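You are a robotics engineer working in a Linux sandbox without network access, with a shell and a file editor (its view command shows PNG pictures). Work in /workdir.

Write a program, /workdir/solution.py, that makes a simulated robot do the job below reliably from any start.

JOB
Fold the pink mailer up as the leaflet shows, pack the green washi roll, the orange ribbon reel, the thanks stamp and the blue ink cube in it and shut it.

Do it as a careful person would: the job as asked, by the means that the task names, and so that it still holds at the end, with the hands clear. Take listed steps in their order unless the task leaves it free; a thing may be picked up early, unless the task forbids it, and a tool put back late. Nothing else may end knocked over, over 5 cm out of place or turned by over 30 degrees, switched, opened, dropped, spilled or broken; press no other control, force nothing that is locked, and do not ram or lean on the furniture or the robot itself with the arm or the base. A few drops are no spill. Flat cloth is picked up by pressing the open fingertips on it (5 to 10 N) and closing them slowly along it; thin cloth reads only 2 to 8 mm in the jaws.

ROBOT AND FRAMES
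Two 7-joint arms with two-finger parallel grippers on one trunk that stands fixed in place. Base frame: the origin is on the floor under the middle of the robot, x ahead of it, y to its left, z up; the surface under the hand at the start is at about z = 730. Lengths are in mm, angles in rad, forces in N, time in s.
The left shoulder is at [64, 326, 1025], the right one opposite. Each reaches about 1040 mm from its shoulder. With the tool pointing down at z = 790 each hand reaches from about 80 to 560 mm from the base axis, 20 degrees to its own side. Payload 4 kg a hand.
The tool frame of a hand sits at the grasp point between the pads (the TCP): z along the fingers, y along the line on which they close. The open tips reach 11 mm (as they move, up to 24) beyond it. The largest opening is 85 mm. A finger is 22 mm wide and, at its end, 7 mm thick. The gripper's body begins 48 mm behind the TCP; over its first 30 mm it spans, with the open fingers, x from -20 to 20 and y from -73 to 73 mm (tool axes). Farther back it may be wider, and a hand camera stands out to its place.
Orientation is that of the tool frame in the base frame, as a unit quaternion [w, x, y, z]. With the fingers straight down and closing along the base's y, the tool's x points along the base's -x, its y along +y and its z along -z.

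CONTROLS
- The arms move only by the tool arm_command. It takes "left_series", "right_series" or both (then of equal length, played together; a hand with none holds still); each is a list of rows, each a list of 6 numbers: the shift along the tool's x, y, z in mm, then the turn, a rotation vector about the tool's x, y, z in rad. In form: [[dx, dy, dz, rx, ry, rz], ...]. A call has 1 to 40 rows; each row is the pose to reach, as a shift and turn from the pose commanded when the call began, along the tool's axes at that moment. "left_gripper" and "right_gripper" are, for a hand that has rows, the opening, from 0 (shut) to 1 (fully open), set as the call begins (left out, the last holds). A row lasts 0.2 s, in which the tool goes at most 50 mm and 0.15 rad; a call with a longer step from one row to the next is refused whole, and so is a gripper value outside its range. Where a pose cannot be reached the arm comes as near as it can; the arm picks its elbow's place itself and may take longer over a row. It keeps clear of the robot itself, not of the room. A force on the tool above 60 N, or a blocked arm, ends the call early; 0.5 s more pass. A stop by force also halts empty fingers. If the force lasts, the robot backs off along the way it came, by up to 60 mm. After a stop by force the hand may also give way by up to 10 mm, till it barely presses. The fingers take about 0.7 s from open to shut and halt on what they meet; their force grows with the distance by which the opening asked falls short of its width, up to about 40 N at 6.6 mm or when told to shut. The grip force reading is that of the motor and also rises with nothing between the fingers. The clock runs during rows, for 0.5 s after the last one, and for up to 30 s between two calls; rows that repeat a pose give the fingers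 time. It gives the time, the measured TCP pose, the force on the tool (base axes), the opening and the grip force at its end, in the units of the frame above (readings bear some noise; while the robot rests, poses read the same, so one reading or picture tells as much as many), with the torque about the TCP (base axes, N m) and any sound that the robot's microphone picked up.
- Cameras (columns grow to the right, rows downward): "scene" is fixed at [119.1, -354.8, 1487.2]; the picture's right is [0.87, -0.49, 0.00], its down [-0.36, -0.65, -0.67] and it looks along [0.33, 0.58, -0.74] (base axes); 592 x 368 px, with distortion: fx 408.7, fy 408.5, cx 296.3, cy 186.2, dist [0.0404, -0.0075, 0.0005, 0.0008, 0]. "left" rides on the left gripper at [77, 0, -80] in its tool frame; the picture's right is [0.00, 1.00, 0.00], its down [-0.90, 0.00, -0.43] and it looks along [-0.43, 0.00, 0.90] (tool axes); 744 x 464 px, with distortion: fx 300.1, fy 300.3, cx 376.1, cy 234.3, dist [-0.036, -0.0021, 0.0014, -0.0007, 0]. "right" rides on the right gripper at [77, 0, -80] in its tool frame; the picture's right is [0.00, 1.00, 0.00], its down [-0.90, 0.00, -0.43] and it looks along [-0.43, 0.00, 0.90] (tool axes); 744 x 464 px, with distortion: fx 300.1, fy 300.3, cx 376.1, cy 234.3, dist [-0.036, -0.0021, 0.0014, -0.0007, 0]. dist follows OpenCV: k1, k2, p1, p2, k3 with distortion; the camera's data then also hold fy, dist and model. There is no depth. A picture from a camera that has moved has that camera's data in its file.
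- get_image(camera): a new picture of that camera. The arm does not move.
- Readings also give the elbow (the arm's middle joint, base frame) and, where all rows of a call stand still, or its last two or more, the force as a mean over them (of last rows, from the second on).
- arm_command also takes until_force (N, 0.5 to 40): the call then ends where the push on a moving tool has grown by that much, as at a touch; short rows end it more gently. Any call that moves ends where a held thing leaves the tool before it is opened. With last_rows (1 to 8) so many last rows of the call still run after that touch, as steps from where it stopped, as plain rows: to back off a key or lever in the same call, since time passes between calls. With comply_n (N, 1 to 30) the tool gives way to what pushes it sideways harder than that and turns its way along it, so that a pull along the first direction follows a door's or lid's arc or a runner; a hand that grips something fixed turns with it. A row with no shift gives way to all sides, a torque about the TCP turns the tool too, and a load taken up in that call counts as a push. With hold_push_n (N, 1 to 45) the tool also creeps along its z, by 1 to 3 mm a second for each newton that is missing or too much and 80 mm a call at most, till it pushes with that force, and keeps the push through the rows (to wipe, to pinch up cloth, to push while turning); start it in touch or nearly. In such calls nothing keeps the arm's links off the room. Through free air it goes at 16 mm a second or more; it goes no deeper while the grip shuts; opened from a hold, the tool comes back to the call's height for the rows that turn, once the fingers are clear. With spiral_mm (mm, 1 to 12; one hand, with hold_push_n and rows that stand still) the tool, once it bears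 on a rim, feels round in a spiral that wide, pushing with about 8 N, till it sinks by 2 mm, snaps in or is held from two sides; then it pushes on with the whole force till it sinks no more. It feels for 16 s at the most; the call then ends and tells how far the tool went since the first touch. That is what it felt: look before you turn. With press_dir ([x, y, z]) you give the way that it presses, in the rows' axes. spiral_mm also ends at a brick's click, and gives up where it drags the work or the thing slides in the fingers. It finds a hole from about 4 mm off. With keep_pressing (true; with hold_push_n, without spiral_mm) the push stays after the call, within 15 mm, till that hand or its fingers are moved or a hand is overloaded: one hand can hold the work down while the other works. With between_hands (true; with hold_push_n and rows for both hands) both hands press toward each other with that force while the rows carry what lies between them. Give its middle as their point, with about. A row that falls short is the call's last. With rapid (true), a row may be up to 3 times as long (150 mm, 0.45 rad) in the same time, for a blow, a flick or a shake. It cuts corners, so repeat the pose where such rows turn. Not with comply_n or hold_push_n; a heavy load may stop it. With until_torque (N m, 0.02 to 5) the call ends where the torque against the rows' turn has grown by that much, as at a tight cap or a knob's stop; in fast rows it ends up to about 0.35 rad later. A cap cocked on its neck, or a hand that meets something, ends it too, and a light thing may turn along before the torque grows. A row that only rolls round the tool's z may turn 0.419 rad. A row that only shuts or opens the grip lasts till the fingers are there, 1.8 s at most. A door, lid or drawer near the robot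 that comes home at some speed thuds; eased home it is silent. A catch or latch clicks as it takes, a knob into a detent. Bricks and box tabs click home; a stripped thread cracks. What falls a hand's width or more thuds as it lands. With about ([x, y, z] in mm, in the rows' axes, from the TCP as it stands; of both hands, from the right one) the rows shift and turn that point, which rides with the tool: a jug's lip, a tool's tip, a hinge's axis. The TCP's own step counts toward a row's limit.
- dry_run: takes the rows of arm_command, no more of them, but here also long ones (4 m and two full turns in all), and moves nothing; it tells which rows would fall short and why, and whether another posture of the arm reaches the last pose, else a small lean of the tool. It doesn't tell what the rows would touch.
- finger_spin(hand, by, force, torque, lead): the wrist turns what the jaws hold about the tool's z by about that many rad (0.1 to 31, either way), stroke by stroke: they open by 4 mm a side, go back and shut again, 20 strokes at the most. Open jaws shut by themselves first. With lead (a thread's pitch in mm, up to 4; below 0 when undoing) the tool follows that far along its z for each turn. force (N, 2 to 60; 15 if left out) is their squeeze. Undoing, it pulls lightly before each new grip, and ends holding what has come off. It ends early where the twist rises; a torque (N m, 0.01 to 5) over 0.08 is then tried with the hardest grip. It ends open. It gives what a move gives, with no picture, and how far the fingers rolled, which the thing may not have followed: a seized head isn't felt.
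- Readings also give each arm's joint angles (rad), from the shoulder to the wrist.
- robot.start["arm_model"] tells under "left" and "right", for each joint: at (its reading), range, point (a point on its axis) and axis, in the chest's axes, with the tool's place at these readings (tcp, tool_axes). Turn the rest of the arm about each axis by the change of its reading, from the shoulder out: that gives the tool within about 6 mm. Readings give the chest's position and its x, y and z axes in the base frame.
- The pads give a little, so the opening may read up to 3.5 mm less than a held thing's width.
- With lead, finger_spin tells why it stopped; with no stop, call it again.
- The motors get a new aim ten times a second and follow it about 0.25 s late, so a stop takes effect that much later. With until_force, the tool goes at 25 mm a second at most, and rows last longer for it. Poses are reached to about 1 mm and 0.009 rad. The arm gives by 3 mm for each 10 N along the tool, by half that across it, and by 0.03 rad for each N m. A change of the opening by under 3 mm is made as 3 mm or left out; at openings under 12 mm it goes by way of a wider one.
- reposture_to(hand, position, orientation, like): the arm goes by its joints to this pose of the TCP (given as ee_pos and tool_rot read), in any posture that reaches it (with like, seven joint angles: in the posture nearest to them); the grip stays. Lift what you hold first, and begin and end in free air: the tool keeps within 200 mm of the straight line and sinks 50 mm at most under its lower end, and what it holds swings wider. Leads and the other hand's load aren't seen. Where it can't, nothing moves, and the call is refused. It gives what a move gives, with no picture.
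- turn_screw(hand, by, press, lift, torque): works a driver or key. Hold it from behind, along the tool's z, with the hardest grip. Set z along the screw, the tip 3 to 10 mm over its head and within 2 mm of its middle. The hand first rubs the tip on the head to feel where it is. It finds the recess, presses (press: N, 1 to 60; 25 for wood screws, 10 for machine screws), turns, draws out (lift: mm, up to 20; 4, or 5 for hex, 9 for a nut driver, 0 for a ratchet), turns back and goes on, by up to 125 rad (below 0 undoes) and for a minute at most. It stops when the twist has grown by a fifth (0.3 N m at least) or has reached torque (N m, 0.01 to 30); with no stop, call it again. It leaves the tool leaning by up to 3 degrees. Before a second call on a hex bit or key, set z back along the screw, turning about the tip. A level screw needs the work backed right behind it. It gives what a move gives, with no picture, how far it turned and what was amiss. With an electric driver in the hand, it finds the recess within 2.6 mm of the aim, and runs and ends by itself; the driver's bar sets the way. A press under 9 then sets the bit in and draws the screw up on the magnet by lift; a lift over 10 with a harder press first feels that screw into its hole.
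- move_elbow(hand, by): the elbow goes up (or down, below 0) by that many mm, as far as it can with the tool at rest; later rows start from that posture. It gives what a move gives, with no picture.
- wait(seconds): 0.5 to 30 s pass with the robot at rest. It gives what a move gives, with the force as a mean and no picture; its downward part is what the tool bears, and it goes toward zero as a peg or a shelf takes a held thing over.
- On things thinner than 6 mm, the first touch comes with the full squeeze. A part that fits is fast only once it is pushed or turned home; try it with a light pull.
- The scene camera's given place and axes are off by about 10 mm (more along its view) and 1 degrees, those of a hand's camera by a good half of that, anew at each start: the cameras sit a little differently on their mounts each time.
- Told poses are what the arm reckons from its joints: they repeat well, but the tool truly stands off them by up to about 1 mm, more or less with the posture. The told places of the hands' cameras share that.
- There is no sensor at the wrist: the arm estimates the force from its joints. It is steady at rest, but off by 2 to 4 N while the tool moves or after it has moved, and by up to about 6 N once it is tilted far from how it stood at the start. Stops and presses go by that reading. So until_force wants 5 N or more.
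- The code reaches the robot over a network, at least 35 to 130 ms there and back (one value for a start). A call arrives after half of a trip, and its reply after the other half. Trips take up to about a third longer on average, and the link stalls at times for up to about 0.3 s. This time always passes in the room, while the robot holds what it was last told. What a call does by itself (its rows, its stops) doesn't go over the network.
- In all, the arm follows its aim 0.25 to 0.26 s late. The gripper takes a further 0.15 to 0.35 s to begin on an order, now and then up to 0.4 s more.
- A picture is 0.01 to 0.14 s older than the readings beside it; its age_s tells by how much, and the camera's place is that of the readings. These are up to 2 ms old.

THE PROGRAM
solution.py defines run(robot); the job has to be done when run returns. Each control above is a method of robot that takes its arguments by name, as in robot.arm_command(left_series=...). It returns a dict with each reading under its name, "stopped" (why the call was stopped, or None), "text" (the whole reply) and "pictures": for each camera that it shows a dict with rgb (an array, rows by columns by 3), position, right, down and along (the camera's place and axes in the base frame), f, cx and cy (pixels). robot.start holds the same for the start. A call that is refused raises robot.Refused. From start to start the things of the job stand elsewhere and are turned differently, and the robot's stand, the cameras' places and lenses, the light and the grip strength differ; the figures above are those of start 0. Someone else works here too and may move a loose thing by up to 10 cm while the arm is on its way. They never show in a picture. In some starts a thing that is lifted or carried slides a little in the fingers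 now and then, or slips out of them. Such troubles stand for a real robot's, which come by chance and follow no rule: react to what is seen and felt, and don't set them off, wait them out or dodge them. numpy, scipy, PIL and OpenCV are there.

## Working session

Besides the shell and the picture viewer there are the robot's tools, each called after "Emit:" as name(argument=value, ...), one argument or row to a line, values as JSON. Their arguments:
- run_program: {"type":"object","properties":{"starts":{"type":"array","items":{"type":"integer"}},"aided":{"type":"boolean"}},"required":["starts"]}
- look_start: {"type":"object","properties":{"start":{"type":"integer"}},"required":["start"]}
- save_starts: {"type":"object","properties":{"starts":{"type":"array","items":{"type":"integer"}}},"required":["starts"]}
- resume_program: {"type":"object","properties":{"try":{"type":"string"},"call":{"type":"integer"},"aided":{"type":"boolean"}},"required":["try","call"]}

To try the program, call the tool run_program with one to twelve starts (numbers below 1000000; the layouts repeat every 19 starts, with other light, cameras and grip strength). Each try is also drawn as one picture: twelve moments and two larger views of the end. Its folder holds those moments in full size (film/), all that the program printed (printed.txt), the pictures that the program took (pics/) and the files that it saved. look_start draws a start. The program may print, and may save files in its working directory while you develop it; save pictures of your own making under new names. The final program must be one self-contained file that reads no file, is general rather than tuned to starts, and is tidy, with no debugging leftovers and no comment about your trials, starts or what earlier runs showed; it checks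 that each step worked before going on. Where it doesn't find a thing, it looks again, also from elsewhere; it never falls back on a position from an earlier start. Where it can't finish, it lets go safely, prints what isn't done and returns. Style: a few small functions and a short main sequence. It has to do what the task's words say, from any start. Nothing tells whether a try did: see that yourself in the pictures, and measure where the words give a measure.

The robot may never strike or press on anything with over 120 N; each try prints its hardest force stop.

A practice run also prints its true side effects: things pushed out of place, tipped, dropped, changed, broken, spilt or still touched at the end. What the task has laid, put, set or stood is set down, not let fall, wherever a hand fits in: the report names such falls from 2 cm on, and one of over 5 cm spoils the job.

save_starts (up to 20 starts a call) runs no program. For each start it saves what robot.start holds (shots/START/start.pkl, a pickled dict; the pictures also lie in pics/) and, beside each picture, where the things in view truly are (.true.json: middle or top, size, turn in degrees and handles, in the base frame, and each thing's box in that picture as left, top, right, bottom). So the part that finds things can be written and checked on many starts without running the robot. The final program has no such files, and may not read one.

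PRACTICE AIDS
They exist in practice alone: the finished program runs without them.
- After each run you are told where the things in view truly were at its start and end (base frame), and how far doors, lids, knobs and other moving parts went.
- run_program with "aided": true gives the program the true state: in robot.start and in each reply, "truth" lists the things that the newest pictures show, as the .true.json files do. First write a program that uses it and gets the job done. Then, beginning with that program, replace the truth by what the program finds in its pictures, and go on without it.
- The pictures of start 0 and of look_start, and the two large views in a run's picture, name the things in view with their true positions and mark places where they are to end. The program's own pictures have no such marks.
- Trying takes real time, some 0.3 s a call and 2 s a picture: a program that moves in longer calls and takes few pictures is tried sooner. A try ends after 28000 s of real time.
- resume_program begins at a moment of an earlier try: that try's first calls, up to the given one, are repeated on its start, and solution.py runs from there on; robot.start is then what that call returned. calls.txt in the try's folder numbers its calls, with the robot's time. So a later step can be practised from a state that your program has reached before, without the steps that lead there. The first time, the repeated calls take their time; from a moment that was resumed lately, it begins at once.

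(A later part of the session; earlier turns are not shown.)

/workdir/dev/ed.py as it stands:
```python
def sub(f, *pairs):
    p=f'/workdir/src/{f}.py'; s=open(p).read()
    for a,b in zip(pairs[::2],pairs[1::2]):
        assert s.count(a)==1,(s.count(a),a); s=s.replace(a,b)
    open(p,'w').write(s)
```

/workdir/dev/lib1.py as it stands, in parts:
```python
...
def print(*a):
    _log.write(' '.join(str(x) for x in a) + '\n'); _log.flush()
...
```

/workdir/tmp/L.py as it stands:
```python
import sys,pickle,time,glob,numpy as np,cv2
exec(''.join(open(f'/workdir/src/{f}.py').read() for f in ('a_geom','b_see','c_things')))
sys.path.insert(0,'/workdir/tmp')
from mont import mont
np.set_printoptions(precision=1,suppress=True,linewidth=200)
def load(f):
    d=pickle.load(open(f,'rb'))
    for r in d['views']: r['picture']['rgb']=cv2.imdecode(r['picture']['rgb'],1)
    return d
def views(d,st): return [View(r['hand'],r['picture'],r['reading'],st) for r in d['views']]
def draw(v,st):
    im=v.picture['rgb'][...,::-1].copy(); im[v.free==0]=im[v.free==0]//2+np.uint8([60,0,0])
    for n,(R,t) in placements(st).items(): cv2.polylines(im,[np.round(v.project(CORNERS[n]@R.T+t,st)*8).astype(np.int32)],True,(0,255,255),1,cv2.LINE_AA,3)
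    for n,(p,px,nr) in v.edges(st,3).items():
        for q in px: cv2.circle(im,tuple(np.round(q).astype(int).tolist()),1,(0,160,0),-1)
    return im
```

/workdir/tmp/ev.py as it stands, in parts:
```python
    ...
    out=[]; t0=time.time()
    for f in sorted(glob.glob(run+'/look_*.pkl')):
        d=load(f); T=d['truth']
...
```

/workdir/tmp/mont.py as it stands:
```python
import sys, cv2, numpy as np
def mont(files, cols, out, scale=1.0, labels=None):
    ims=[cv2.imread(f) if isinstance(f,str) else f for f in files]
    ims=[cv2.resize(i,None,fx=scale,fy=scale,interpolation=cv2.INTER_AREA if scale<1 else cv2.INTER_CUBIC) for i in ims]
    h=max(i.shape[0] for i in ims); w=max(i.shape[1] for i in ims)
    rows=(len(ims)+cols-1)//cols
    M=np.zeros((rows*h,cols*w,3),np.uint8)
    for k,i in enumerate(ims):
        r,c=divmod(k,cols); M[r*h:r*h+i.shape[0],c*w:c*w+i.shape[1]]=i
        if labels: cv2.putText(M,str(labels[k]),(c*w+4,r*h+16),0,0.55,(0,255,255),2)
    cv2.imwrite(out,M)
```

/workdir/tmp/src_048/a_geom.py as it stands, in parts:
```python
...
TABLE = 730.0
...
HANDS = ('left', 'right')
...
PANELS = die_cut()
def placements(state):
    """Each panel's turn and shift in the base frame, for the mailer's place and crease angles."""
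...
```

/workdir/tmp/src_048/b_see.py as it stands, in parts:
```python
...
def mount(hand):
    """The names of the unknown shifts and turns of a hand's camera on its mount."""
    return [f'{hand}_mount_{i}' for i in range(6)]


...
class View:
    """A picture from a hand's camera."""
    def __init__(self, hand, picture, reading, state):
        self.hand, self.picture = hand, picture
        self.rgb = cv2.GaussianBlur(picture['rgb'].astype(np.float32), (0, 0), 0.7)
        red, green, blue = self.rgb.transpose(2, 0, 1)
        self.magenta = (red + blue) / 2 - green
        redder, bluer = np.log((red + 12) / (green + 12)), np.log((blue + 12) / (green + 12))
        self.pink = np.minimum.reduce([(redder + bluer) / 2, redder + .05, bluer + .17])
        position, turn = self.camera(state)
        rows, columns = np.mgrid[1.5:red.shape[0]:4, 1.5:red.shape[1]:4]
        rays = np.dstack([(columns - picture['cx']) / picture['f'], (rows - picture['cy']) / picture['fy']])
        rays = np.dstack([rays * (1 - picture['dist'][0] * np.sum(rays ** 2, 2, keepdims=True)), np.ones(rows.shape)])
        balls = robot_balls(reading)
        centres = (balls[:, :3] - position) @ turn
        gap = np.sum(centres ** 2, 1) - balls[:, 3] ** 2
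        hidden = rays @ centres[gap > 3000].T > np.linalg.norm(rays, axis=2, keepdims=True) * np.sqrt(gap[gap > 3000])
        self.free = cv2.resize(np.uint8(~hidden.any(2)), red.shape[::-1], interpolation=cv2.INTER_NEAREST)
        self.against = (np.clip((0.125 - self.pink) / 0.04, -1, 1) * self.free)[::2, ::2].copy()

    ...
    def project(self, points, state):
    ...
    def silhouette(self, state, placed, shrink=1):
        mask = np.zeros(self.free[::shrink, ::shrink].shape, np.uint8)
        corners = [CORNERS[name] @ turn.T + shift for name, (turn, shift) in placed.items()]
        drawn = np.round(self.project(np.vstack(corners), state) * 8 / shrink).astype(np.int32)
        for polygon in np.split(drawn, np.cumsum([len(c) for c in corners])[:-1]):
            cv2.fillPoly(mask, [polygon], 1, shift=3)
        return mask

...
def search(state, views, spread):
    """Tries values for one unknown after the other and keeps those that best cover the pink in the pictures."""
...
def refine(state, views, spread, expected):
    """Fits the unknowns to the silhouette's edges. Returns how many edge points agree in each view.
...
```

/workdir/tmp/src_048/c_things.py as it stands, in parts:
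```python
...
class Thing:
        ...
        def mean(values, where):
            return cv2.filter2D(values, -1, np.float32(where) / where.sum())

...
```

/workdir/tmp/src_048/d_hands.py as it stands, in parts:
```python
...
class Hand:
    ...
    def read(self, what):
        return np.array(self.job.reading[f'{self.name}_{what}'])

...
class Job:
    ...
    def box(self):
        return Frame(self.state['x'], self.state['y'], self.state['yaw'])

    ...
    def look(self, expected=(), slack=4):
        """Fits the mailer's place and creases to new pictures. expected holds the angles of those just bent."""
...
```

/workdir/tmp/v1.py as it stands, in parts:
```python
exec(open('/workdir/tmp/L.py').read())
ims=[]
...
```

```bash
cd /workdir && ls shots | tr '\n' ' '; ls shots/3 shots/3/pics; python - <<'E'
import pickle,json
d=pickle.load(open('shots/3/start.pkl','rb')); print([k for k in d]); print({k:(v if k!='rgb' else v.shape) for k,v in d['pictures']['left'].items()})
import glob
f=glob.glob('shots/3/pics/*left*.true.json')[0]; t=json.load(open(f)); print(type(t), str(t)[:500])
E
```

```text
0 1 10 100 101 102 103 104 105 106 107 108 109 11 110 111 112 113 114 115 116 117 118 119 12 13 14 15 16 17 18 2 3 4 5 6 7 8 9 shots/3:
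pics
start.pkl

shots/3/pics:
000_left.json
000_left.png
000_left.true.json
000_right.json
000_right.png
000_right.true.json
000_scene.json
000_scene.png
000_scene.true.json
['stopped', 'text', 'clock', 'left_ee_pos', 'left_tool_rot', 'left_ft_force', 'left_ft_torque', 'left_gripper_width', 'left_grasp_force', 'left_joint angles', 'left_elbow', 'right_ee_pos', 'right_tool_rot', 'right_ft_force', 'right_ft_torque', 'right_gripper_width', 'right_grasp_force', 'right_joint angles', 'right_elbow', 'chest position', 'chest axes', 'pictures', 'arm_model']
{'position': array([ 434.1,  183.9, 1080.7]), 'right': array([-1.9e-03,  1.0e+00,  3.0e-04]), 'down': array([0.9024, 0.0016, 0.4311]), 'along': array([ 0.4311,  0.0011, -0.9024]), 'f': 300.1, 'cx': 376.1, 'cy': 234.3, 'fy': 300.3, 'dist': array([-0.036 , -0.0021,  0.0014, -0.0007,  0.    ]), 'model': 'radial', 'age_s': 0.029, 'rgb': (464, 744, 3)}
<class 'dict'> {'time_s': 0.0, 'things': [{'name': 'pink mailer', 'centre': [415.0, 193.0, 731.0], 'size': [196.0, 128.0, 3.0], 'yaw': -75.0, 'tilt': 0, 'foot_top_z': [730.0, 733.0], 'box': [271, -22, 484, 163]}, {'name': 'green washi roll', 'centre': [344.0, -119.0, 743.0], 'size': [49.0, 47.0, 18.0], 'yaw': 104.0, 'tilt': 0, 'foot_top_z': [734.0, 752.0], 'box': [29, -14, 99, 39]}, {'name': 'pink mailer inside', 'top': [419.0, 194.0, 733.0], 'size': [152.0, 101.0], 'yaw': -75.0}, {'name': 'orange ribbon reel'
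```

Emit:
save_starts(
  starts=[120,121,122,123,124,125,126,127,128,129,130,131,132,133,134,135,136,137,138,139],
)

```text
shots/120: start.pkl, pics/000_scene.true.json, pics/000_right.true.json, pics/000_left.true.json
shots/121: start.pkl, pics/000_scene.true.json, pics/000_right.true.json, pics/000_left.true.json
shots/122: start.pkl, pics/000_scene.true.json, pics/000_right.true.json, pics/000_left.true.json
shots/123: start.pkl, pics/000_scene.true.json, pics/000_right.true.json, pics/000_left.true.json
shots/124: start.pkl, pics/000_scene.true.json, pics/000_right.true.json, pics/000_left.true.json
shots/125: start.pkl, pics/000_scene.true.json, pics/000_right.true.json, pics/000_left.true.json
shots/126: start.pkl, pics/000_scene.true.json, pics/000_right.true.json, pics/000_left.true.json
shots/127: start.pkl, pics/000_scene.true.json, pics/000_right.true.json, pics/000_left.true.json
shots/128: start.pkl, pics/000_scene.true.json, pics/000_right.true.json, pics/000_left.true.json
shots/129: start.pkl, pics/000_scene.true.json, pics/000_right.true.json, pics/000_left.true.json
shots/130: start.pkl, pics/000_scene.true.json, pics/000_right.true.json, pics/000_left.true.json
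shots/131: start.pkl, pics/000_scene.true.json, pics/000_right.true.json, pics/000_left.true.json
shots/132: start.pkl, pics/000_scene.true.json, pics/000_right.true.json, pics/000_left.true.json
shots/133: start.pkl, pics/000_scene.true.json, pics/000_right.true.json, pics/000_left.true.json
shots/134: start.pkl, pics/000_scene.true.json, pics/000_right.true.json, pics/000_left.true.json
shots/135: start.pkl, pics/000_scene.true.json, pics/000_right.true.json, pics/000_left.true.json
shots/136: start.pkl, pics/000_scene.true.json, pics/000_right.true.json, pics/000_left.true.json
shots/137: start.pkl, pics/000_scene.true.json, pics/000_right.true.json, pics/000_left.true.json
shots/138: start.pkl, pics/000_scene.true.json, pics/000_right.true.json, pics/000_left.true.json
shots/139: start.pkl, pics/000_scene.true.json, pics/000_right.true.json, pics/000_left.true.json
```

```bash
cd /workdir && cat > tmp/v2.py <<'E'
import sys,glob,cv2,numpy as np
sys.path.insert(0,'/workdir/tmp')
from mont import mont
ns=sorted(int(p.split('/')[1]) for p in glob.glob('shots/*'))
mont([f'shots/{n}/pics/000_left.png' for n in ns],8,'tmp/v1.png',.24,ns)
E
python tmp/v2.py
```

```text
(no output)
```

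View /workdir/tmp/v1.png

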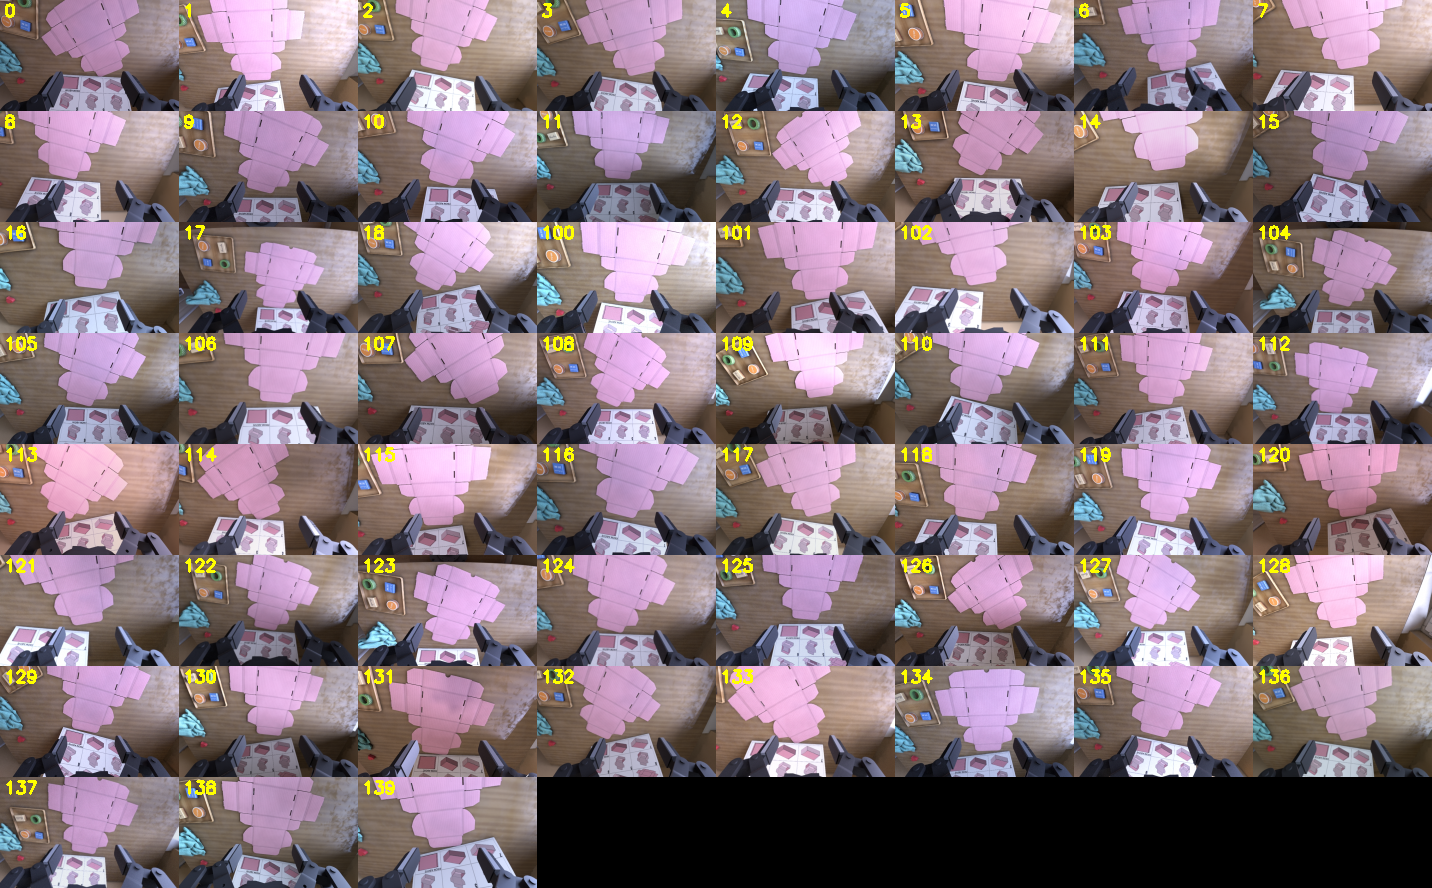

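```bash
cd /workdir && cat > tmp/ds.py <<'E'
"""labelled views: list of (name, rec, true state)"""
exec(open('/workdir/tmp/L.py').read())
import json
def blank_state():
    st=dict.fromkeys([*list(PANELS)[1:], *mount('left'), *mount('right')], 0.0); return st
def shots():
    out=[]
    for n in sorted(int(p.split('/')[-1]) for p in glob.glob('/workdir/shots/*')):
        d=pickle.load(open(f'/workdir/shots/{n}/start.pkl','rb')); T=None
        for c in ('scene','left','right'):
            for t in json.load(open(f'/workdir/shots/{n}/pics/000_{c}.true.json'))['things']:
                if t['name']=='pink mailer': T=t
        if T is None: continue
        st=blank_state(); st.update(x=T['centre'][0],y=T['centre'][1],yaw=(T['yaw']+90+180)%360-180)
        for h in HANDS: out.append((f's{n}{h[0]}',dict(hand=h,picture=d['pictures'][h],reading=d),st))
    return out
def looks(g):
    out=[]
    for run in sorted(glob.glob(f'/workdir/runs/{g}*')):
        for f in sorted(glob.glob(run+'/look_*.pkl')):
            d=load(f)
            if d['kind']=='thing' or d['truth'].get('tilt') or d['truth'].get('z',731)>734: continue
            st={**d['after'],**{k:v for k,v in d['truth'].items() if k in d['after']}}
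            for i,r in enumerate(d['views']): out.append((f"{run.split('/')[-1].replace('_start','s')}:{f[-7:-4]}{r['hand'][0]}",r,st))
    return out
def labels(v,st):
    m=v.silhouette(st,placements(st))
    inner=cv2.erode(cv2.morphologyEx(m,cv2.MORPH_CLOSE,np.ones((5,5),np.uint8)),np.ones((15,15),np.uint8))&v.free
    ring=cv2.dilate(m,np.ones((91,91),np.uint8))&(1-cv2.dilate(m,np.ones((17,17),np.uint8)))&v.free
    return inner>0,ring>0
if __name__=='__main__' and len(sys.argv)>1 and sys.argv[1]=='make':
    D=[]; rng=np.random.default_rng(0)
    for name,r,st in shots()+looks('047')+looks('048'):
        v=View(r['hand'],r['picture'],r['reading'],st); a,b=labels(v,st)
        if a.sum()<1500 or b.sum()<1500: continue
        pick=lambda m: v.rgb[m][rng.integers(0,m.sum(),1500)]
        D.append((name,pick(a),pick(b),pick(v.free>0)))
    pickle.dump(D,open('/workdir/tmp/pix.pkl','wb')); print(len(D))
E
time python tmp/ds.py make && cat > tmp/v3.py <<'E'
import pickle,numpy as np,cv2
D=pickle.load(open('tmp/pix.pkl','rb'))
def pink(p):
    r,g,b=p.T; a,c=np.log((r+12)/(g+12)),np.log((b+12)/(g+12)); return np.minimum.reduce([(a+c)/2,a+.05,c+.17])
E=sorted([((pink(a)<.125).mean(),(pink(b)>.125).mean(),n) for n,a,b,_ in D],key=lambda e:-e[0]-e[1])
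print(' '.join(f'{n}:{x:.2f}/{y:.2f}' for x,y,n in E[:45])); print(np.mean([e[:2] for e in E],0))
# scatter for a few
names=['s14l','s109l','s113l','s120l','s131l','s133l','s4l','s136l','s1l','s100l','s128l','s114l']
ims=[]
for n,a,b,_ in D:
    if n in names:
        im=np.full((260,520,3),255,np.uint8)
        for P,c in ((b,(0,140,0)),(a,(255,0,255))):
            r,g,bl=P.T; x,y=np.log((r+12)/(g+12)),np.log((bl+12)/(g+12))
            for u,w,k,m in zip(x,y,P.max(1),pink(P)):
                cv2.circle(im,(int(70+u*300),int(130-w*300)),0,c,-1); cv2.circle(im,(int(262+k),int(190-m*450)),0,c,-1)
        cv2.line(im,(70,0),(70,260),0); cv2.line(im,(0,130),(260,130),0); cv2.line(im,(262,134),(520,134),0); cv2.putText(im,n,(5,15),0,.5,0); ims.append(im)
cv2.imwrite('tmp/v1.png',np.vstack([np.hstack(ims[i:i+3]) for i in range(0,12,3)]))
E
python tmp/v3.py
```

```text
433
048s14:048r:0.94/0.04 048s14:048l:0.72/0.16 048s14:034r:0.76/0.01 048s14:048r:0.71/0.00 048s14:060r:0.39/0.26 048s14:034l:0.60/0.00 048s14:087r:0.36/0.19 047s9:116l:0.01/0.54 048s14:048l:0.46/0.05 048s14:048r:0.32/0.19 048s14:079r:0.50/0.00 048s14:053r:0.29/0.19 047s0:116l:0.01/0.47 048s0:116l:0.00/0.47 047s9:093r:0.01/0.45 048s7:116l:0.01/0.45 048s14:378l:0.45/0.00 048s14:087l:0.25/0.19 s109l:0.43/0.00 048s7:093r:0.02/0.41 s100l:0.35/0.07 048s4:116l:0.04/0.36 048s14:378r:0.38/0.00 048s4:093r:0.01/0.36 048s4:312l:0.35/0.00 048s7:270l:0.32/0.03 048s14:034l:0.32/0.00 s14r:0.32/0.00 048s14:338l:0.29/0.02 048s4:272l:0.28/0.04 048s14:103l:0.29/0.02 048s14:127r:0.01/0.30 048s7:309l:0.31/0.00 047s9:216r:0.17/0.13 s14l:0.26/0.00 048s7:084l:0.23/0.02 048s7:076l:0.21/0.04 048s7:053l:0.10/0.14 047s9:065l:0.02/0.23 048s14:177l:0.23/0.00 047s9:123l:0.01/0.23 048s14:350r:0.19/0.05 048s14:048l:0.22/0.01 047s0:093r:0.02/0.20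 048s7:080l:0.19/0.03
[0.05234334 0.04241878]
real	0m21.429s
user	0m17.078s
sys	0m4.117s
```

View /workdir/tmp/v1.png

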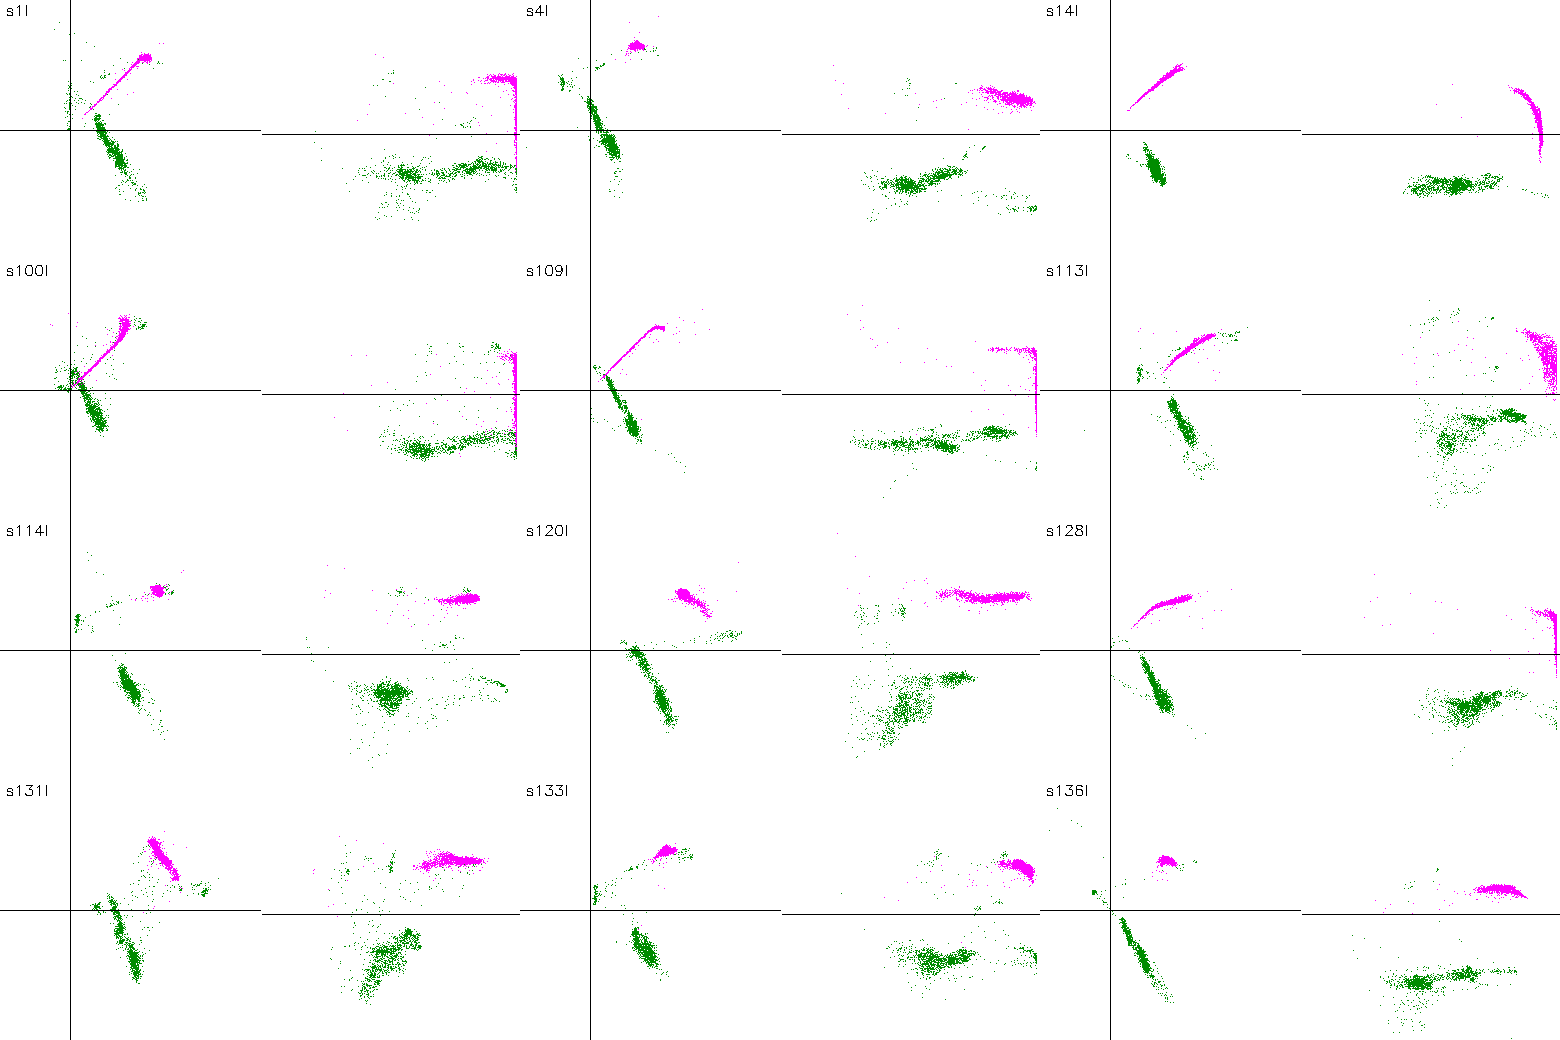

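```bash
cd /workdir && cat > tmp/v4.py <<'E'
import pickle,numpy as np
from scipy.optimize import minimize
D=pickle.load(open('tmp/pix.pkl','rb')); A=np.array([d[1][:500] for d in D]); B=np.array([d[2][:500] for d in D])
def pink(p,q):
    r,g,b=p[...,0],p[...,1],p[...,2]; a,c=np.log((r+12)/(g+12)),np.log((b+12)/(g+12))
    return np.minimum.reduce([(a+c)/2,a+q[0],c+q[1]])+q[2]*np.clip((np.minimum(r,b)-q[3]*1000)/((q[4]-q[3])*1000),0,1)-q[5]
def errs(q):
    return ((1-np.clip(pink(A,q)/.04,-1,1))/2).mean(1),((1+np.clip(pink(B,q)/.04,-1,1))/2).mean(1)
def loss(q): a,b=errs(q); return np.mean(a**2+b**2)
q0=np.array([.05,.17,0,.2,.25,.125]); print(loss(q0))
for q in ([.05,.17,.12,.215,.245,.125],): 
    print(loss(np.array(q))); r=minimize(loss,q,method='Nelder-Mead',options=dict(maxfev=500)); print(r.x.round(3),r.fun)
a,b=errs(r.x); print(' '.join(f'{D[i][0]}:{a[i]:.2f}/{b[i]:.2f}' for i in np.argsort(-a-b)[:40]))
E
python tmp/v4.py
```

```text
0.022544338108169033
0.010595694494839365
[0.379 0.185 0.232 0.22  0.273 0.157] 0.00942001092152908
047s9:116l:0.01/0.52 047s9:093r:0.02/0.45 048s4:116l:0.04/0.43 047s0:116l:0.01/0.45 048s0:116l:0.01/0.44 048s14:087l:0.23/0.21 048s7:093r:0.02/0.42 048s7:116l:0.01/0.41 048s14:127r:0.03/0.36 048s4:093r:0.02/0.37 048s14:048r:0.25/0.11 048s4:312l:0.33/0.00 048s4:272l:0.27/0.04 048s14:378l:0.31/0.00 048s14:159l:0.02/0.26 048s14:060r:0.04/0.23 048s7:270l:0.22/0.04 s136l:0.23/0.01 047s9:065l:0.01/0.23 048s14:350r:0.17/0.05 048s14:338l:0.20/0.03 047s0:093r:0.02/0.19 048s14:365r:0.18/0.03 048s4:284r:0.18/0.02 047s9:123l:0.02/0.18 048s7:282r:0.17/0.02 048s4:299r:0.18/0.01 048s14:087r:0.00/0.18 048s7:296r:0.17/0.01 s6r:0.00/0.17 048s7:309r:0.17/0.00 048s14:034r:0.06/0.11 048s14:378r:0.12/0.05 s101r:0.00/0.16 048s0:093r:0.01/0.16 047s9:160l:0.01/0.16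 047s9:076r:0.02/0.14 048s7:309l:0.16/0.00 s139r:0.01/0.15 047s9:216l:0.12/0.04
```

```bash
cd /workdir && python - <<'E'
import sys; sys.path.insert(0,'dev')
from ed import sub
sub('src/b_see.py',"""        self.pink = np.minimum.reduce([(redder + bluer) / 2, redder + .05, bluer + .17])
""","""        clipped = np.clip((np.minimum(red, blue) - 218) / 35, 0, 1)
        self.pink = np.minimum.reduce([(redder + bluer) / 2, redder + .05, bluer + .17]) + .13 * clipped
""","(0.125 - self.pink)","(0.14 - self.pink)")
E
cat > tmp/v1.py <<'E'
exec(open('/workdir/tmp/L.py').read())
ims=[]
for a in sys.argv[1:]:
    run,n,i=a.split(':'); d=load(f"runs/{run.replace('s','_start')}/look_{n}.pkl"); st={**d['after'],**{k:v for k,v in d['truth'].items() if k in d['after']}}
    v=views(d,st)[int(i)]; im=draw(v,st); cv2.putText(im,a,(5,20),0,.7,(0,255,0),2)
    ims.append(cv2.resize(im,None,fx=.55,fy=.55,interpolation=cv2.INTER_AREA)); ims.append(cv2.resize(cv2.applyColorMap(np.uint8(np.clip((v.pink-.14)/.4*255+128,0,255)),cv2.COLORMAP_JET),ims[-1].shape[1::-1]))
cv2.imwrite('tmp/v1.png',np.vstack([np.hstack(ims[i:i+4]) for i in range(0,len(ims),4)]))
E
python tmp/v1.py 048s4:065:0 048s4:065:1 048s4:116:0 048s4:116:1 048s14:103:0 048s14:103:1 048s7:309:0 048s7:309:1
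```

```text
Traceback (most recent call last):
  File "<stdin>", line 3, in <module>
  File "/workdir/dev/ed.py", line 2, in sub
    p=f'/workdir/src/{f}.py'; s=open(p).read()
                                ~~~~^^^
FileNotFoundError: [Errno 2] No such file or directory: '/workdir/src/src/b_see.py.py'
```

View /workdir/tmp/v1.png

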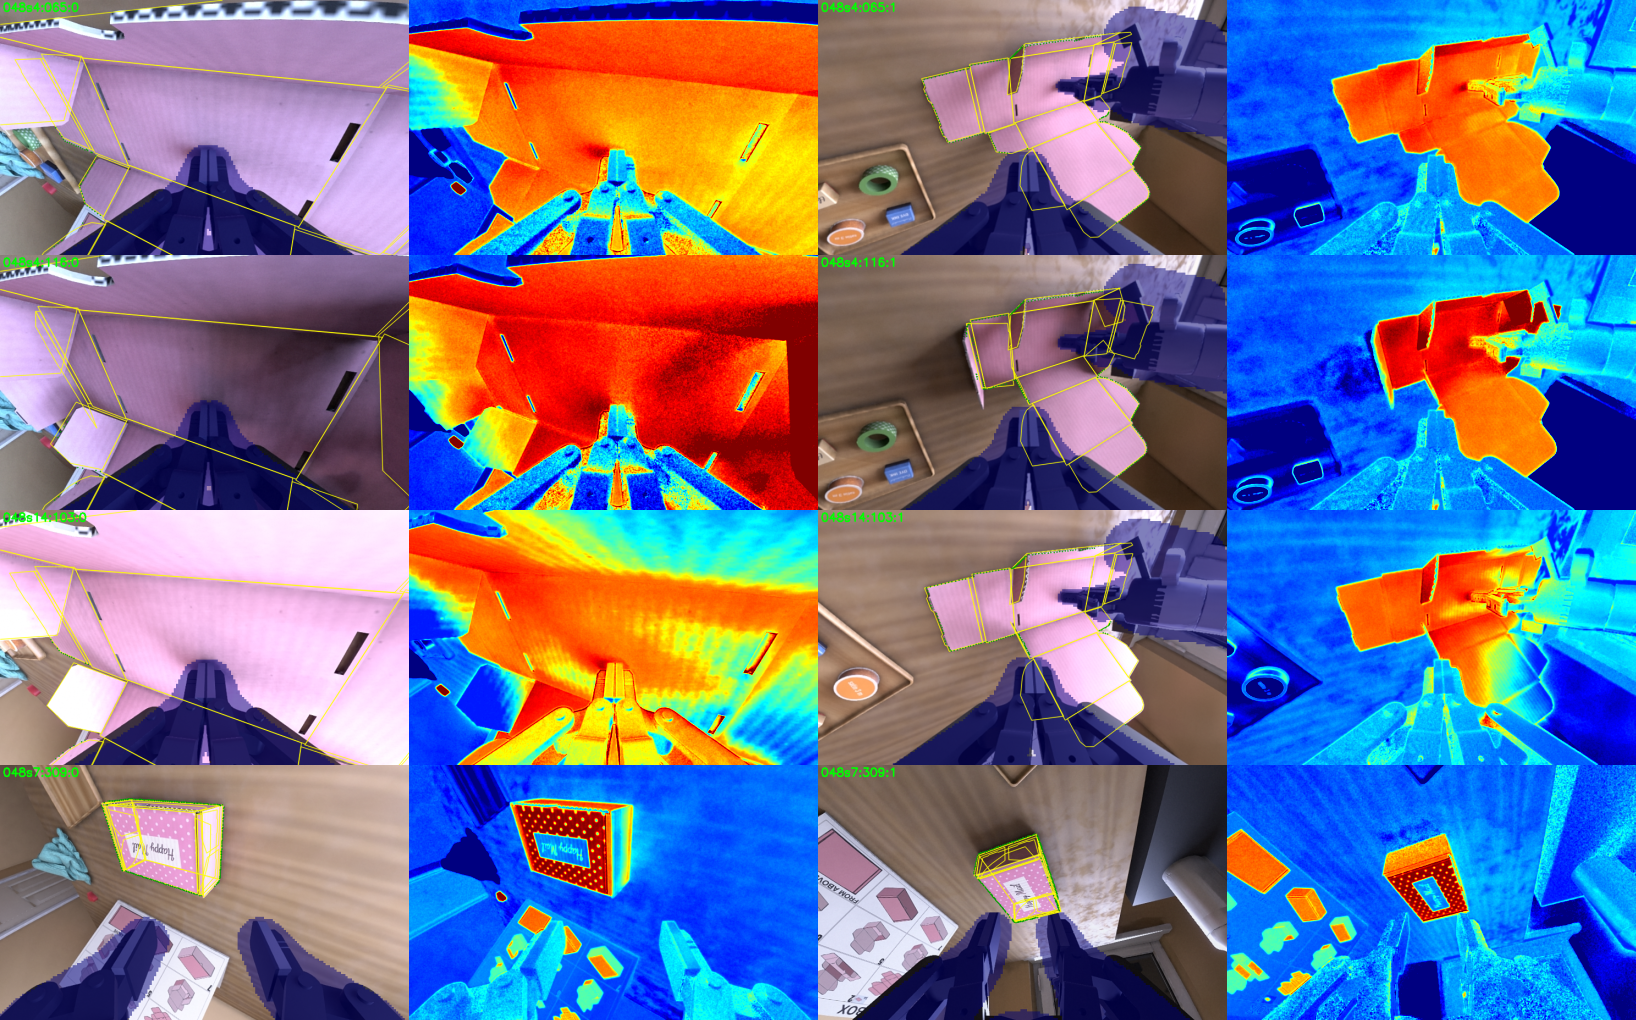

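```bash
cd /workdir && cat dev/ed.py && python - <<'E'
import sys; sys.path.insert(0,'dev')
from ed import sub
sub('b_see',"""        self.pink = np.minimum.reduce([(redder + bluer) / 2, redder + .05, bluer + .17])
""","""        clipped = np.clip((np.minimum(red, blue) - 218) / 35, 0, 1)
        self.pink = np.minimum.reduce([(redder + bluer) / 2, redder + .05, bluer + .17]) + .13 * clipped
""",
"""        self.against = (np.clip((0.125 - self.pink) / 0.04, -1, 1) * self.free)[::2, ::2].copy()
""","""        white = (bluer > -.02) & (green > np.mean(green))
        self.against = (np.clip((0.135 - self.pink) / 0.04, -1, 1 - .8 * white) * self.free)[::2, ::2].astype(np.float32)
        self.against *= min(np.linalg.norm(position - [state['x'], state['y'], TABLE]) / 300, 1) ** 2
""")
sub('a_geom',"""CORNERS = {name: np.c_[panel[3], np.zeros(len(panel[3]))] for name, panel in PANELS.items()}
""","""def rim(outline):
    \"\"\"An outline with points put in between, so that it can bend in a picture.\"\"\"
    corners = np.c_[outline, np.zeros(len(outline))]
    return np.vstack([np.linspace(a, b, int(np.linalg.norm(b - a) / 15) + 1, endpoint=False)
                      for a, b in zip(corners, np.roll(corners, -1, 0))])


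CORNERS = {name: rim(panel[3]) for name, panel in PANELS.items()}
""")
E
cat > tmp/ev.py <<'E'
"""replays the saved looks of runs with the current vision code: ev.py RUNGLOB [exec]"""
exec(open('/workdir/tmp/L.py').read())
if len(sys.argv)>2: exec(sys.argv[2])
place={'x':30,'y':30,'yaw':10}; mounts = dict(zip(mount('left') + mount('right'), [5, 5, 5, .6, .6, .6] * 2))
def one(run):
    out=[]; t0=time.time(); bad=''; M=None
    for f in sorted(glob.glob(run+'/look_*.pkl')):
        d=load(f); T=d['truth']
        if T.get('tilt') or T.get('z',731)>734: continue
        if d['kind']=='survey':
            st=dict.fromkeys(d['after'],0.); st.update(x=430,y=200); V=views(d,st)[-6:]
            for i in (0,2,4): search(st,V[i:i+2],place)
            for it in range(2): n=refine(st,V,{**place,**mounts},{**st,**dict.fromkeys(mounts,0)})
            M={k:st[k] for k in mounts}; named=[]
        elif d['kind']=='look' and M:
            st={**d['before'],**M,**d['expected']}; ex=dict(st); s=d['slack']; V=views(d,st)[-2:]
            sp={**dict.fromkeys(d['expected'],12),'x':s,'y':s,'yaw':s/2}
            search(st,V,sp); n=refine(st,V,{**dict.fromkeys(list(PANELS)[1:],1.5),**sp},ex); named=d['expected']
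        else: continue
        if 'x' not in T: continue
        e=np.array([st[k]-T[k] for k in place]); out.append(e); fresh=set().union(*[r['fresh'] for r in d['views']])
        b=[f"{k}{'' if k in fresh else '?'}={st[k]:.0f}/{T[k]:.0f}" for k in named if k in T and abs(st[k]-T[k])>5]
        if b or np.hypot(*e[:2])>3 or abs(e[2])>1.2: bad+=f"\n   {f[-7:-4]} {d['tag']} {n} {e} {' '.join(b)}"
    o=np.array(out); return f"{run[5:]} survey {o[0]} rms {np.sqrt((o**2).mean(0))} max {np.abs(o).max(0)} {len(o)} {(time.time()-t0)/len(o):.1f}s"+bad
from multiprocessing import Pool
cv2.setNumThreads(1)
with Pool(2) as p:
    for r in p.imap(one,[r for g in sys.argv[1].split(',') for r in sorted(glob.glob(f'runs/{g}*'))]): print(r)
E
time OMP_NUM_THREADS=1 OPENBLAS_NUM_THREADS=1 python tmp/ev.py 047,048
```

```text
def sub(f, *pairs):
    p=f'/workdir/src/{f}.py'; s=open(p).read()
    for a,b in zip(pairs[::2],pairs[1::2]):
        assert s.count(a)==1,(s.count(a),a); s=s.replace(a,b)
    open(p,'w').write(s)
047_start0 survey [-0.1  0.2  0.1] rms [0.9 0.7 0.2] max [1.6 1.3 0.3] 20 0.9s
   053 fold the back wall [234, 60] [-0.1  0.1  0.1] back?=62/28 lid?=2/14
   093 bend the left wall [153, 46] [-1.6  0.4 -0.3] left_inner?=73/142
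   116 bend the right wall [37, 169] [-1.   0.3  0. ] right_inner?=73/144
   123 lift the right wall [24, 176] [-1.4  0.9 -0.3] right_inner?=54/60
047_start4 survey [ 0.5 -0.2  0.4] rms [0.5 1.5 0.3] max [0.9 2.6 0.5] 6 1.0s
047_start9 survey [-0.1  1.  -0. ] rms [0.5 0.9 0.4] max [1.3 1.6 0.8] 20 0.9s
   053 fold the back wall [218, 59] [0.4 1.2 0.7] back?=62/29 lid?=3/14
   093 bend the left wall [139, 39] [0.4 1.4 0.4] left_inner?=78/149
   100 lift the left wall [141, 31] [-0.7  0.   0.8] left_outer=25/20 left_inner?=55/61
   116 bend the right wall [28, 168] [ 0.4  0.2 -0.3] right_inner?=74/143
048_start0 survey [-0.1  0.2  0.1] rms [0.9 0.6 0.2] max [1.5 1.2 0.4] 17 0.9s
   053 fold the back wall [226, 66] [-0.6  0.1  0.4] back?=62/28 lid?=5/14
   093 bend the left wall [155, 43] [-1.4  0.9  0.1] left_inner?=74/143
   116 bend the right wall [36, 190] [-0.9  0.3  0.3] right_inner?=73/142
   123 lift the right wall [27, 197] [-0.1  0.5 -0.1] right_inner?=55/60
048_start14 survey [ 0.3 -0.1 -0.1] rms [1.  1.5 0.3] max [2.6 4.2 0.6] 28 0.9s
   064 fold the front wall [73, 70] [-1.2 -1.8  0. ] front=70/64
   087 fold the back wall [224, 51] [-0.9 -0.1 -0.3] back?=62/136 lid?=2/14
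   103 fold a right ear [26, 146] [-0.2  1.6 -0.3] right_back_ear=87/68
   127 bend the left wall [151, 26] [-0.  -0.5 -0.3] left_inner?=71/137
   159 bend the right wall [21, 135] [-1.1 -0.2 -0. ] right_inner?=78/145
   191 lift the right wall [11, 141] [ 0.9  0.7 -0.2] right_inner?=54/60
   230 lock the left wall [245, 50] [0.4 4.2 0.1] 
   338 fold the left wing [228, 48] [-1.2  3.1 -0.4] left_wing=104/94
   350 fold the tuck flap [53, 244] [-2.6  1.7 -0.6] 
   378 shut the lid [249, 233] [-1.6  1.4 -0.4] tuck?=85/90
048_start4 survey [ 0.7 -0.1  0.5] rms [2.  1.8 0.3] max [7.6 3.9 0.6] 25 1.2s
   053 fold the back wall [229, 63] [ 0.2 -0.1  0.2] back?=62/29 lid?=5/15
   093 bend the left wall [148, 39] [1.6 2.1 0.2] left_inner?=72/139
   100 lift the left wall [161, 32] [2.5 1.6 0.4] left_inner?=54/60
   116 bend the right wall [29, 170] [0.8 0.6 0.6] right_inner?=75/146
   165 lock the left wall [262, 52] [2.  2.3 0.1] 
   312 shut the lid [235, 202] [-7.6  3.9 -0.3] lid=85/90 right_wing=223/94
048_start7 survey [0.4 0.8 0. ] rms [1.7 1.1 0.3] max [6.1 2.8 1.3] 25 0.8s
   053 fold the back wall [216, 58] [-0.3  0.9  0.5] back?=61/28 lid?=2/13
   093 bend the left wall [156, 36] [-0.4  0.7  0. ] left_inner?=71/138
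   116 bend the right wall [30, 168] [0.3 0.2 0.2] right_inner?=73/142
   185 bring the box near [229, 25] [-2.1  2.8 -0.3] 
   270 fold the left wing [270, 46] [-2.1  2.6 -0.2] 
   296 fold the right wing [27, 263] [-2.3 -1.8  0.3] right_wing=99/92
   309 shut the lid [289, 153] [-6.1  1.  -1.3] lid=135/89 tuck?=13/90 right_wing=98/92
real	1m8.016s
user	2m4.602s
sys	0m3.717s
```

```bash
cd /workdir && cat > tmp/v5.py <<'E'
exec(open('/workdir/tmp/L.py').read())
ims=[]
for f in ('runs/048_start4/look_312.pkl','runs/048_start7/look_309.pkl'):
    d=load(f); st=dict(d['before']); st.update(d['expected']); ex=dict(st); V=views(d,st)[-2:]
    sp={'x':10,'y':10,'yaw':5}
    search(st,V,sp); print([round(st[k]-d['truth'][k],1) for k in ('x','y','yaw','lid','back','front')]); n=refine(st,V,{**dict.fromkeys(list(PANELS)[1:],1.5),**sp},ex); print([round(st[k]-d['truth'][k],1) for k in ('x','y','yaw','lid','back','front')],n)
    for v in V:
        c=v.project(np.array([st['x'],st['y'],760.]),st).astype(int); im=draw(v,st); sl=np.s_[max(c[1]-110,0):max(c[1]-110,0)+220,c[0]-130:c[0]+130]
        ims.append(cv2.resize(im[sl],None,fx=1.5,fy=1.5)); ims.append(cv2.resize(cv2.applyColorMap(np.uint8(np.clip((v.pink-.14)/.4*255+128,0,255)),cv2.COLORMAP_JET)[sl],None,fx=1.5,fy=1.5))
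mont(ims,4,'tmp/v1.png')
E
python tmp/v5.py
```

```text
[np.float64(3.2), np.float64(1.1), np.float64(0.3), 0.2, np.float64(-0.9), np.float64(-3.7)]
[np.float64(-1.8), np.float64(4.5), np.float64(-1.6), np.float64(1.1), np.float64(-0.2), np.float64(-2.5)] [218, 171]
[np.float64(-0.5), np.float64(-0.5), np.float64(-0.4), 0.6, np.float64(-0.9), np.float64(-2.6)]
[np.float64(-8.6), np.float64(0.8), np.float64(-1.2), np.float64(-0.5), np.float64(-0.0), np.float64(-0.6)] [277, 184]
```

View /workdir/tmp/v1.png

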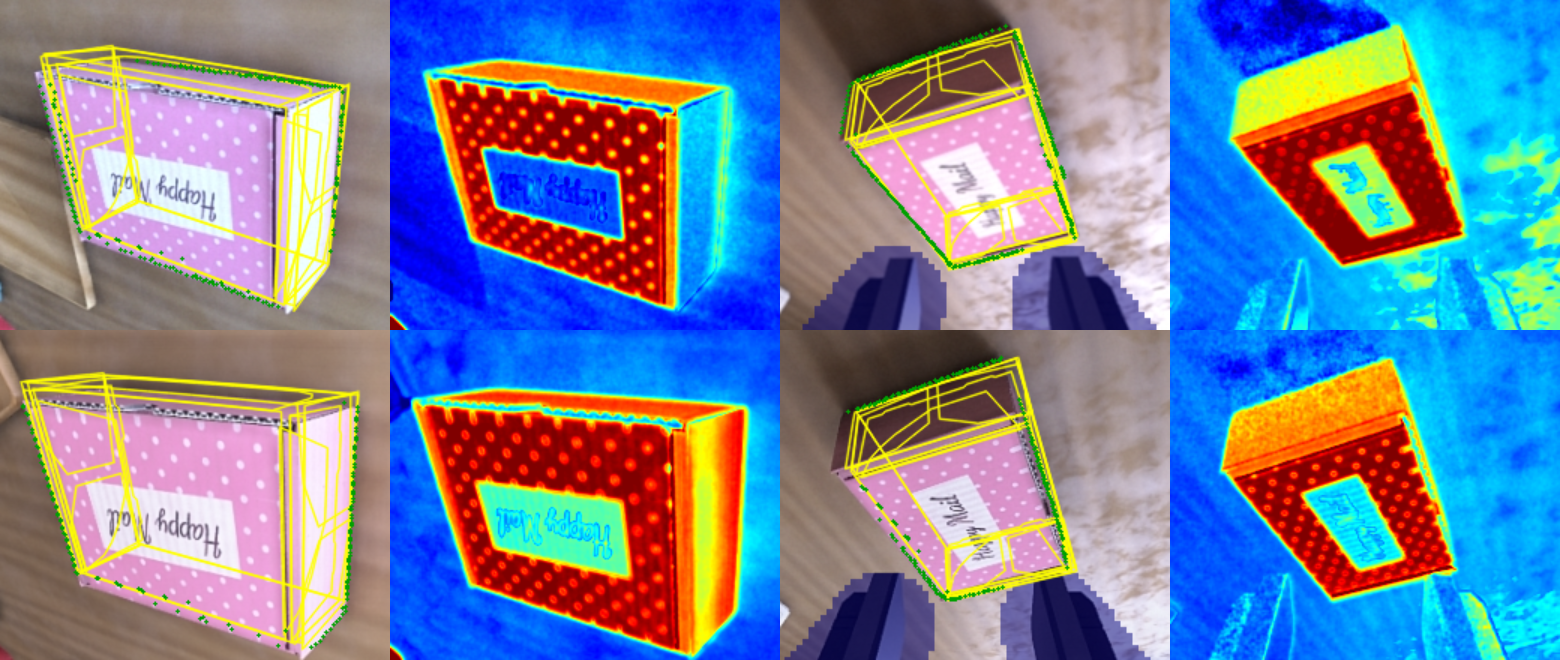

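```bash
cd /workdir && python - <<'E'
import sys; sys.path.insert(0,'dev')
from ed import sub
sub('b_see',"""        self.pink = np.minimum.reduce([(redder + bluer) / 2, redder + .05, bluer + .17]) + .13 * clipped
""","""        self.pink = np.minimum(np.minimum.reduce([(redder + bluer) / 2, redder + .05, bluer + .17]) + .13 * clipped, .22)
""","""a == state[name] or -10 <= a <= 140]""","""a == state[name] or -10 <= a <= (91 if name == 'lid' else 140)]""")
sub('g_shut',"""    job.look({'lid': 90, 'tuck': 90, 'left_wing': 92, 'right_wing': 92}, slack=10)
    return job.state['lid'] > 80""","""    job.state.update(x=box.origin[0] - 12, tuck=90, left_wing=94, right_wing=94)
    job.look({'lid': 90}, slack=10)
    return job.state['lid'] > 78""")
E
sed -i "s/named=d\['expected'\]/named=d['expected']/; s/st={\*\*d\['before'\],\*\*M,\*\*d\['expected'\]}; ex=dict(st); s=d\['slack'\]; V=views(d,st)\[-2:\]/st={**d['before'],**M,**d['expected']}; ex=dict(st); s=d['slack']; V=views(d,st)[-2:]\n            if d['tag']=='shut the lid': d['expected']={'lid':90}/; s/if k in T and abs(st\[k\]-T\[k\])>5\]/if k in T and k in fresh and abs(st[k]-T[k])>5]/" tmp/ev.py; time OMP_NUM_THREADS=1 OPENBLAS_NUM_THREADS=1 python tmp/ev.py 047_start9,048
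```

```text
047_start9 survey [-0.1  1.  -0. ] rms [0.6 0.9 0.4] max [1.1 1.6 0.8] 20 0.8s
   100 lift the left wall [141, 31] [-0.8  0.1  0.8] left_outer=25/20
048_start0 survey [-0.1  0.1  0.1] rms [0.9 0.6 0.2] max [1.6 1.4 0.4] 17 0.8s
048_start14 survey [ 0.2 -0.1 -0.2] rms [1.1 1.4 0.3] max [2.3 3.8 0.6] 28 0.8s
   103 fold a right ear [26, 154] [-0.5  1.5 -0.3] right_back_ear=87/68
   230 lock the left wall [243, 35] [0.8 3.8 0. ] 
   338 fold the left wing [225, 45] [-2.   2.6 -0.4] left_wing=101/94
048_start4 survey [ 0.7 -0.1  0.4] rms [1.5 1.7 0.3] max [3.7 2.8 0.6] 25 0.8s
   100 lift the left wall [161, 32] [2.5 1.6 0.3] 
   188 bring the box near [223, 44] [ 2.3  2.8 -0.1] 
   272 fold the left wing [241, 39] [-0.4  2.2 -0.5] left_wing=89/95
   284 fold the tuck flap [61, 231] [-2.3  2.1  0.4] 
   312 shut the lid [218, 258] [-3.7  1.8  0.4] lid=85/90
048_start7 survey [0.4 0.7 0. ] rms [2.1 1.1 0.3] max [8.4 2.5 0.9] 25 0.7s
   185 bring the box near [234, 44] [-2.6  2.5 -0.2] 
   270 fold the left wing [267, 40] [-2.2  2.4 -0.2] 
   296 fold the right wing [29, 266] [-2.3 -1.8  0.3] right_wing=99/92
   309 shut the lid [295, 189] [-8.4 -0.3 -0.9] lid=84/89
real	0m54.855s
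user	1m27.840s
sys	0m2.933s
```

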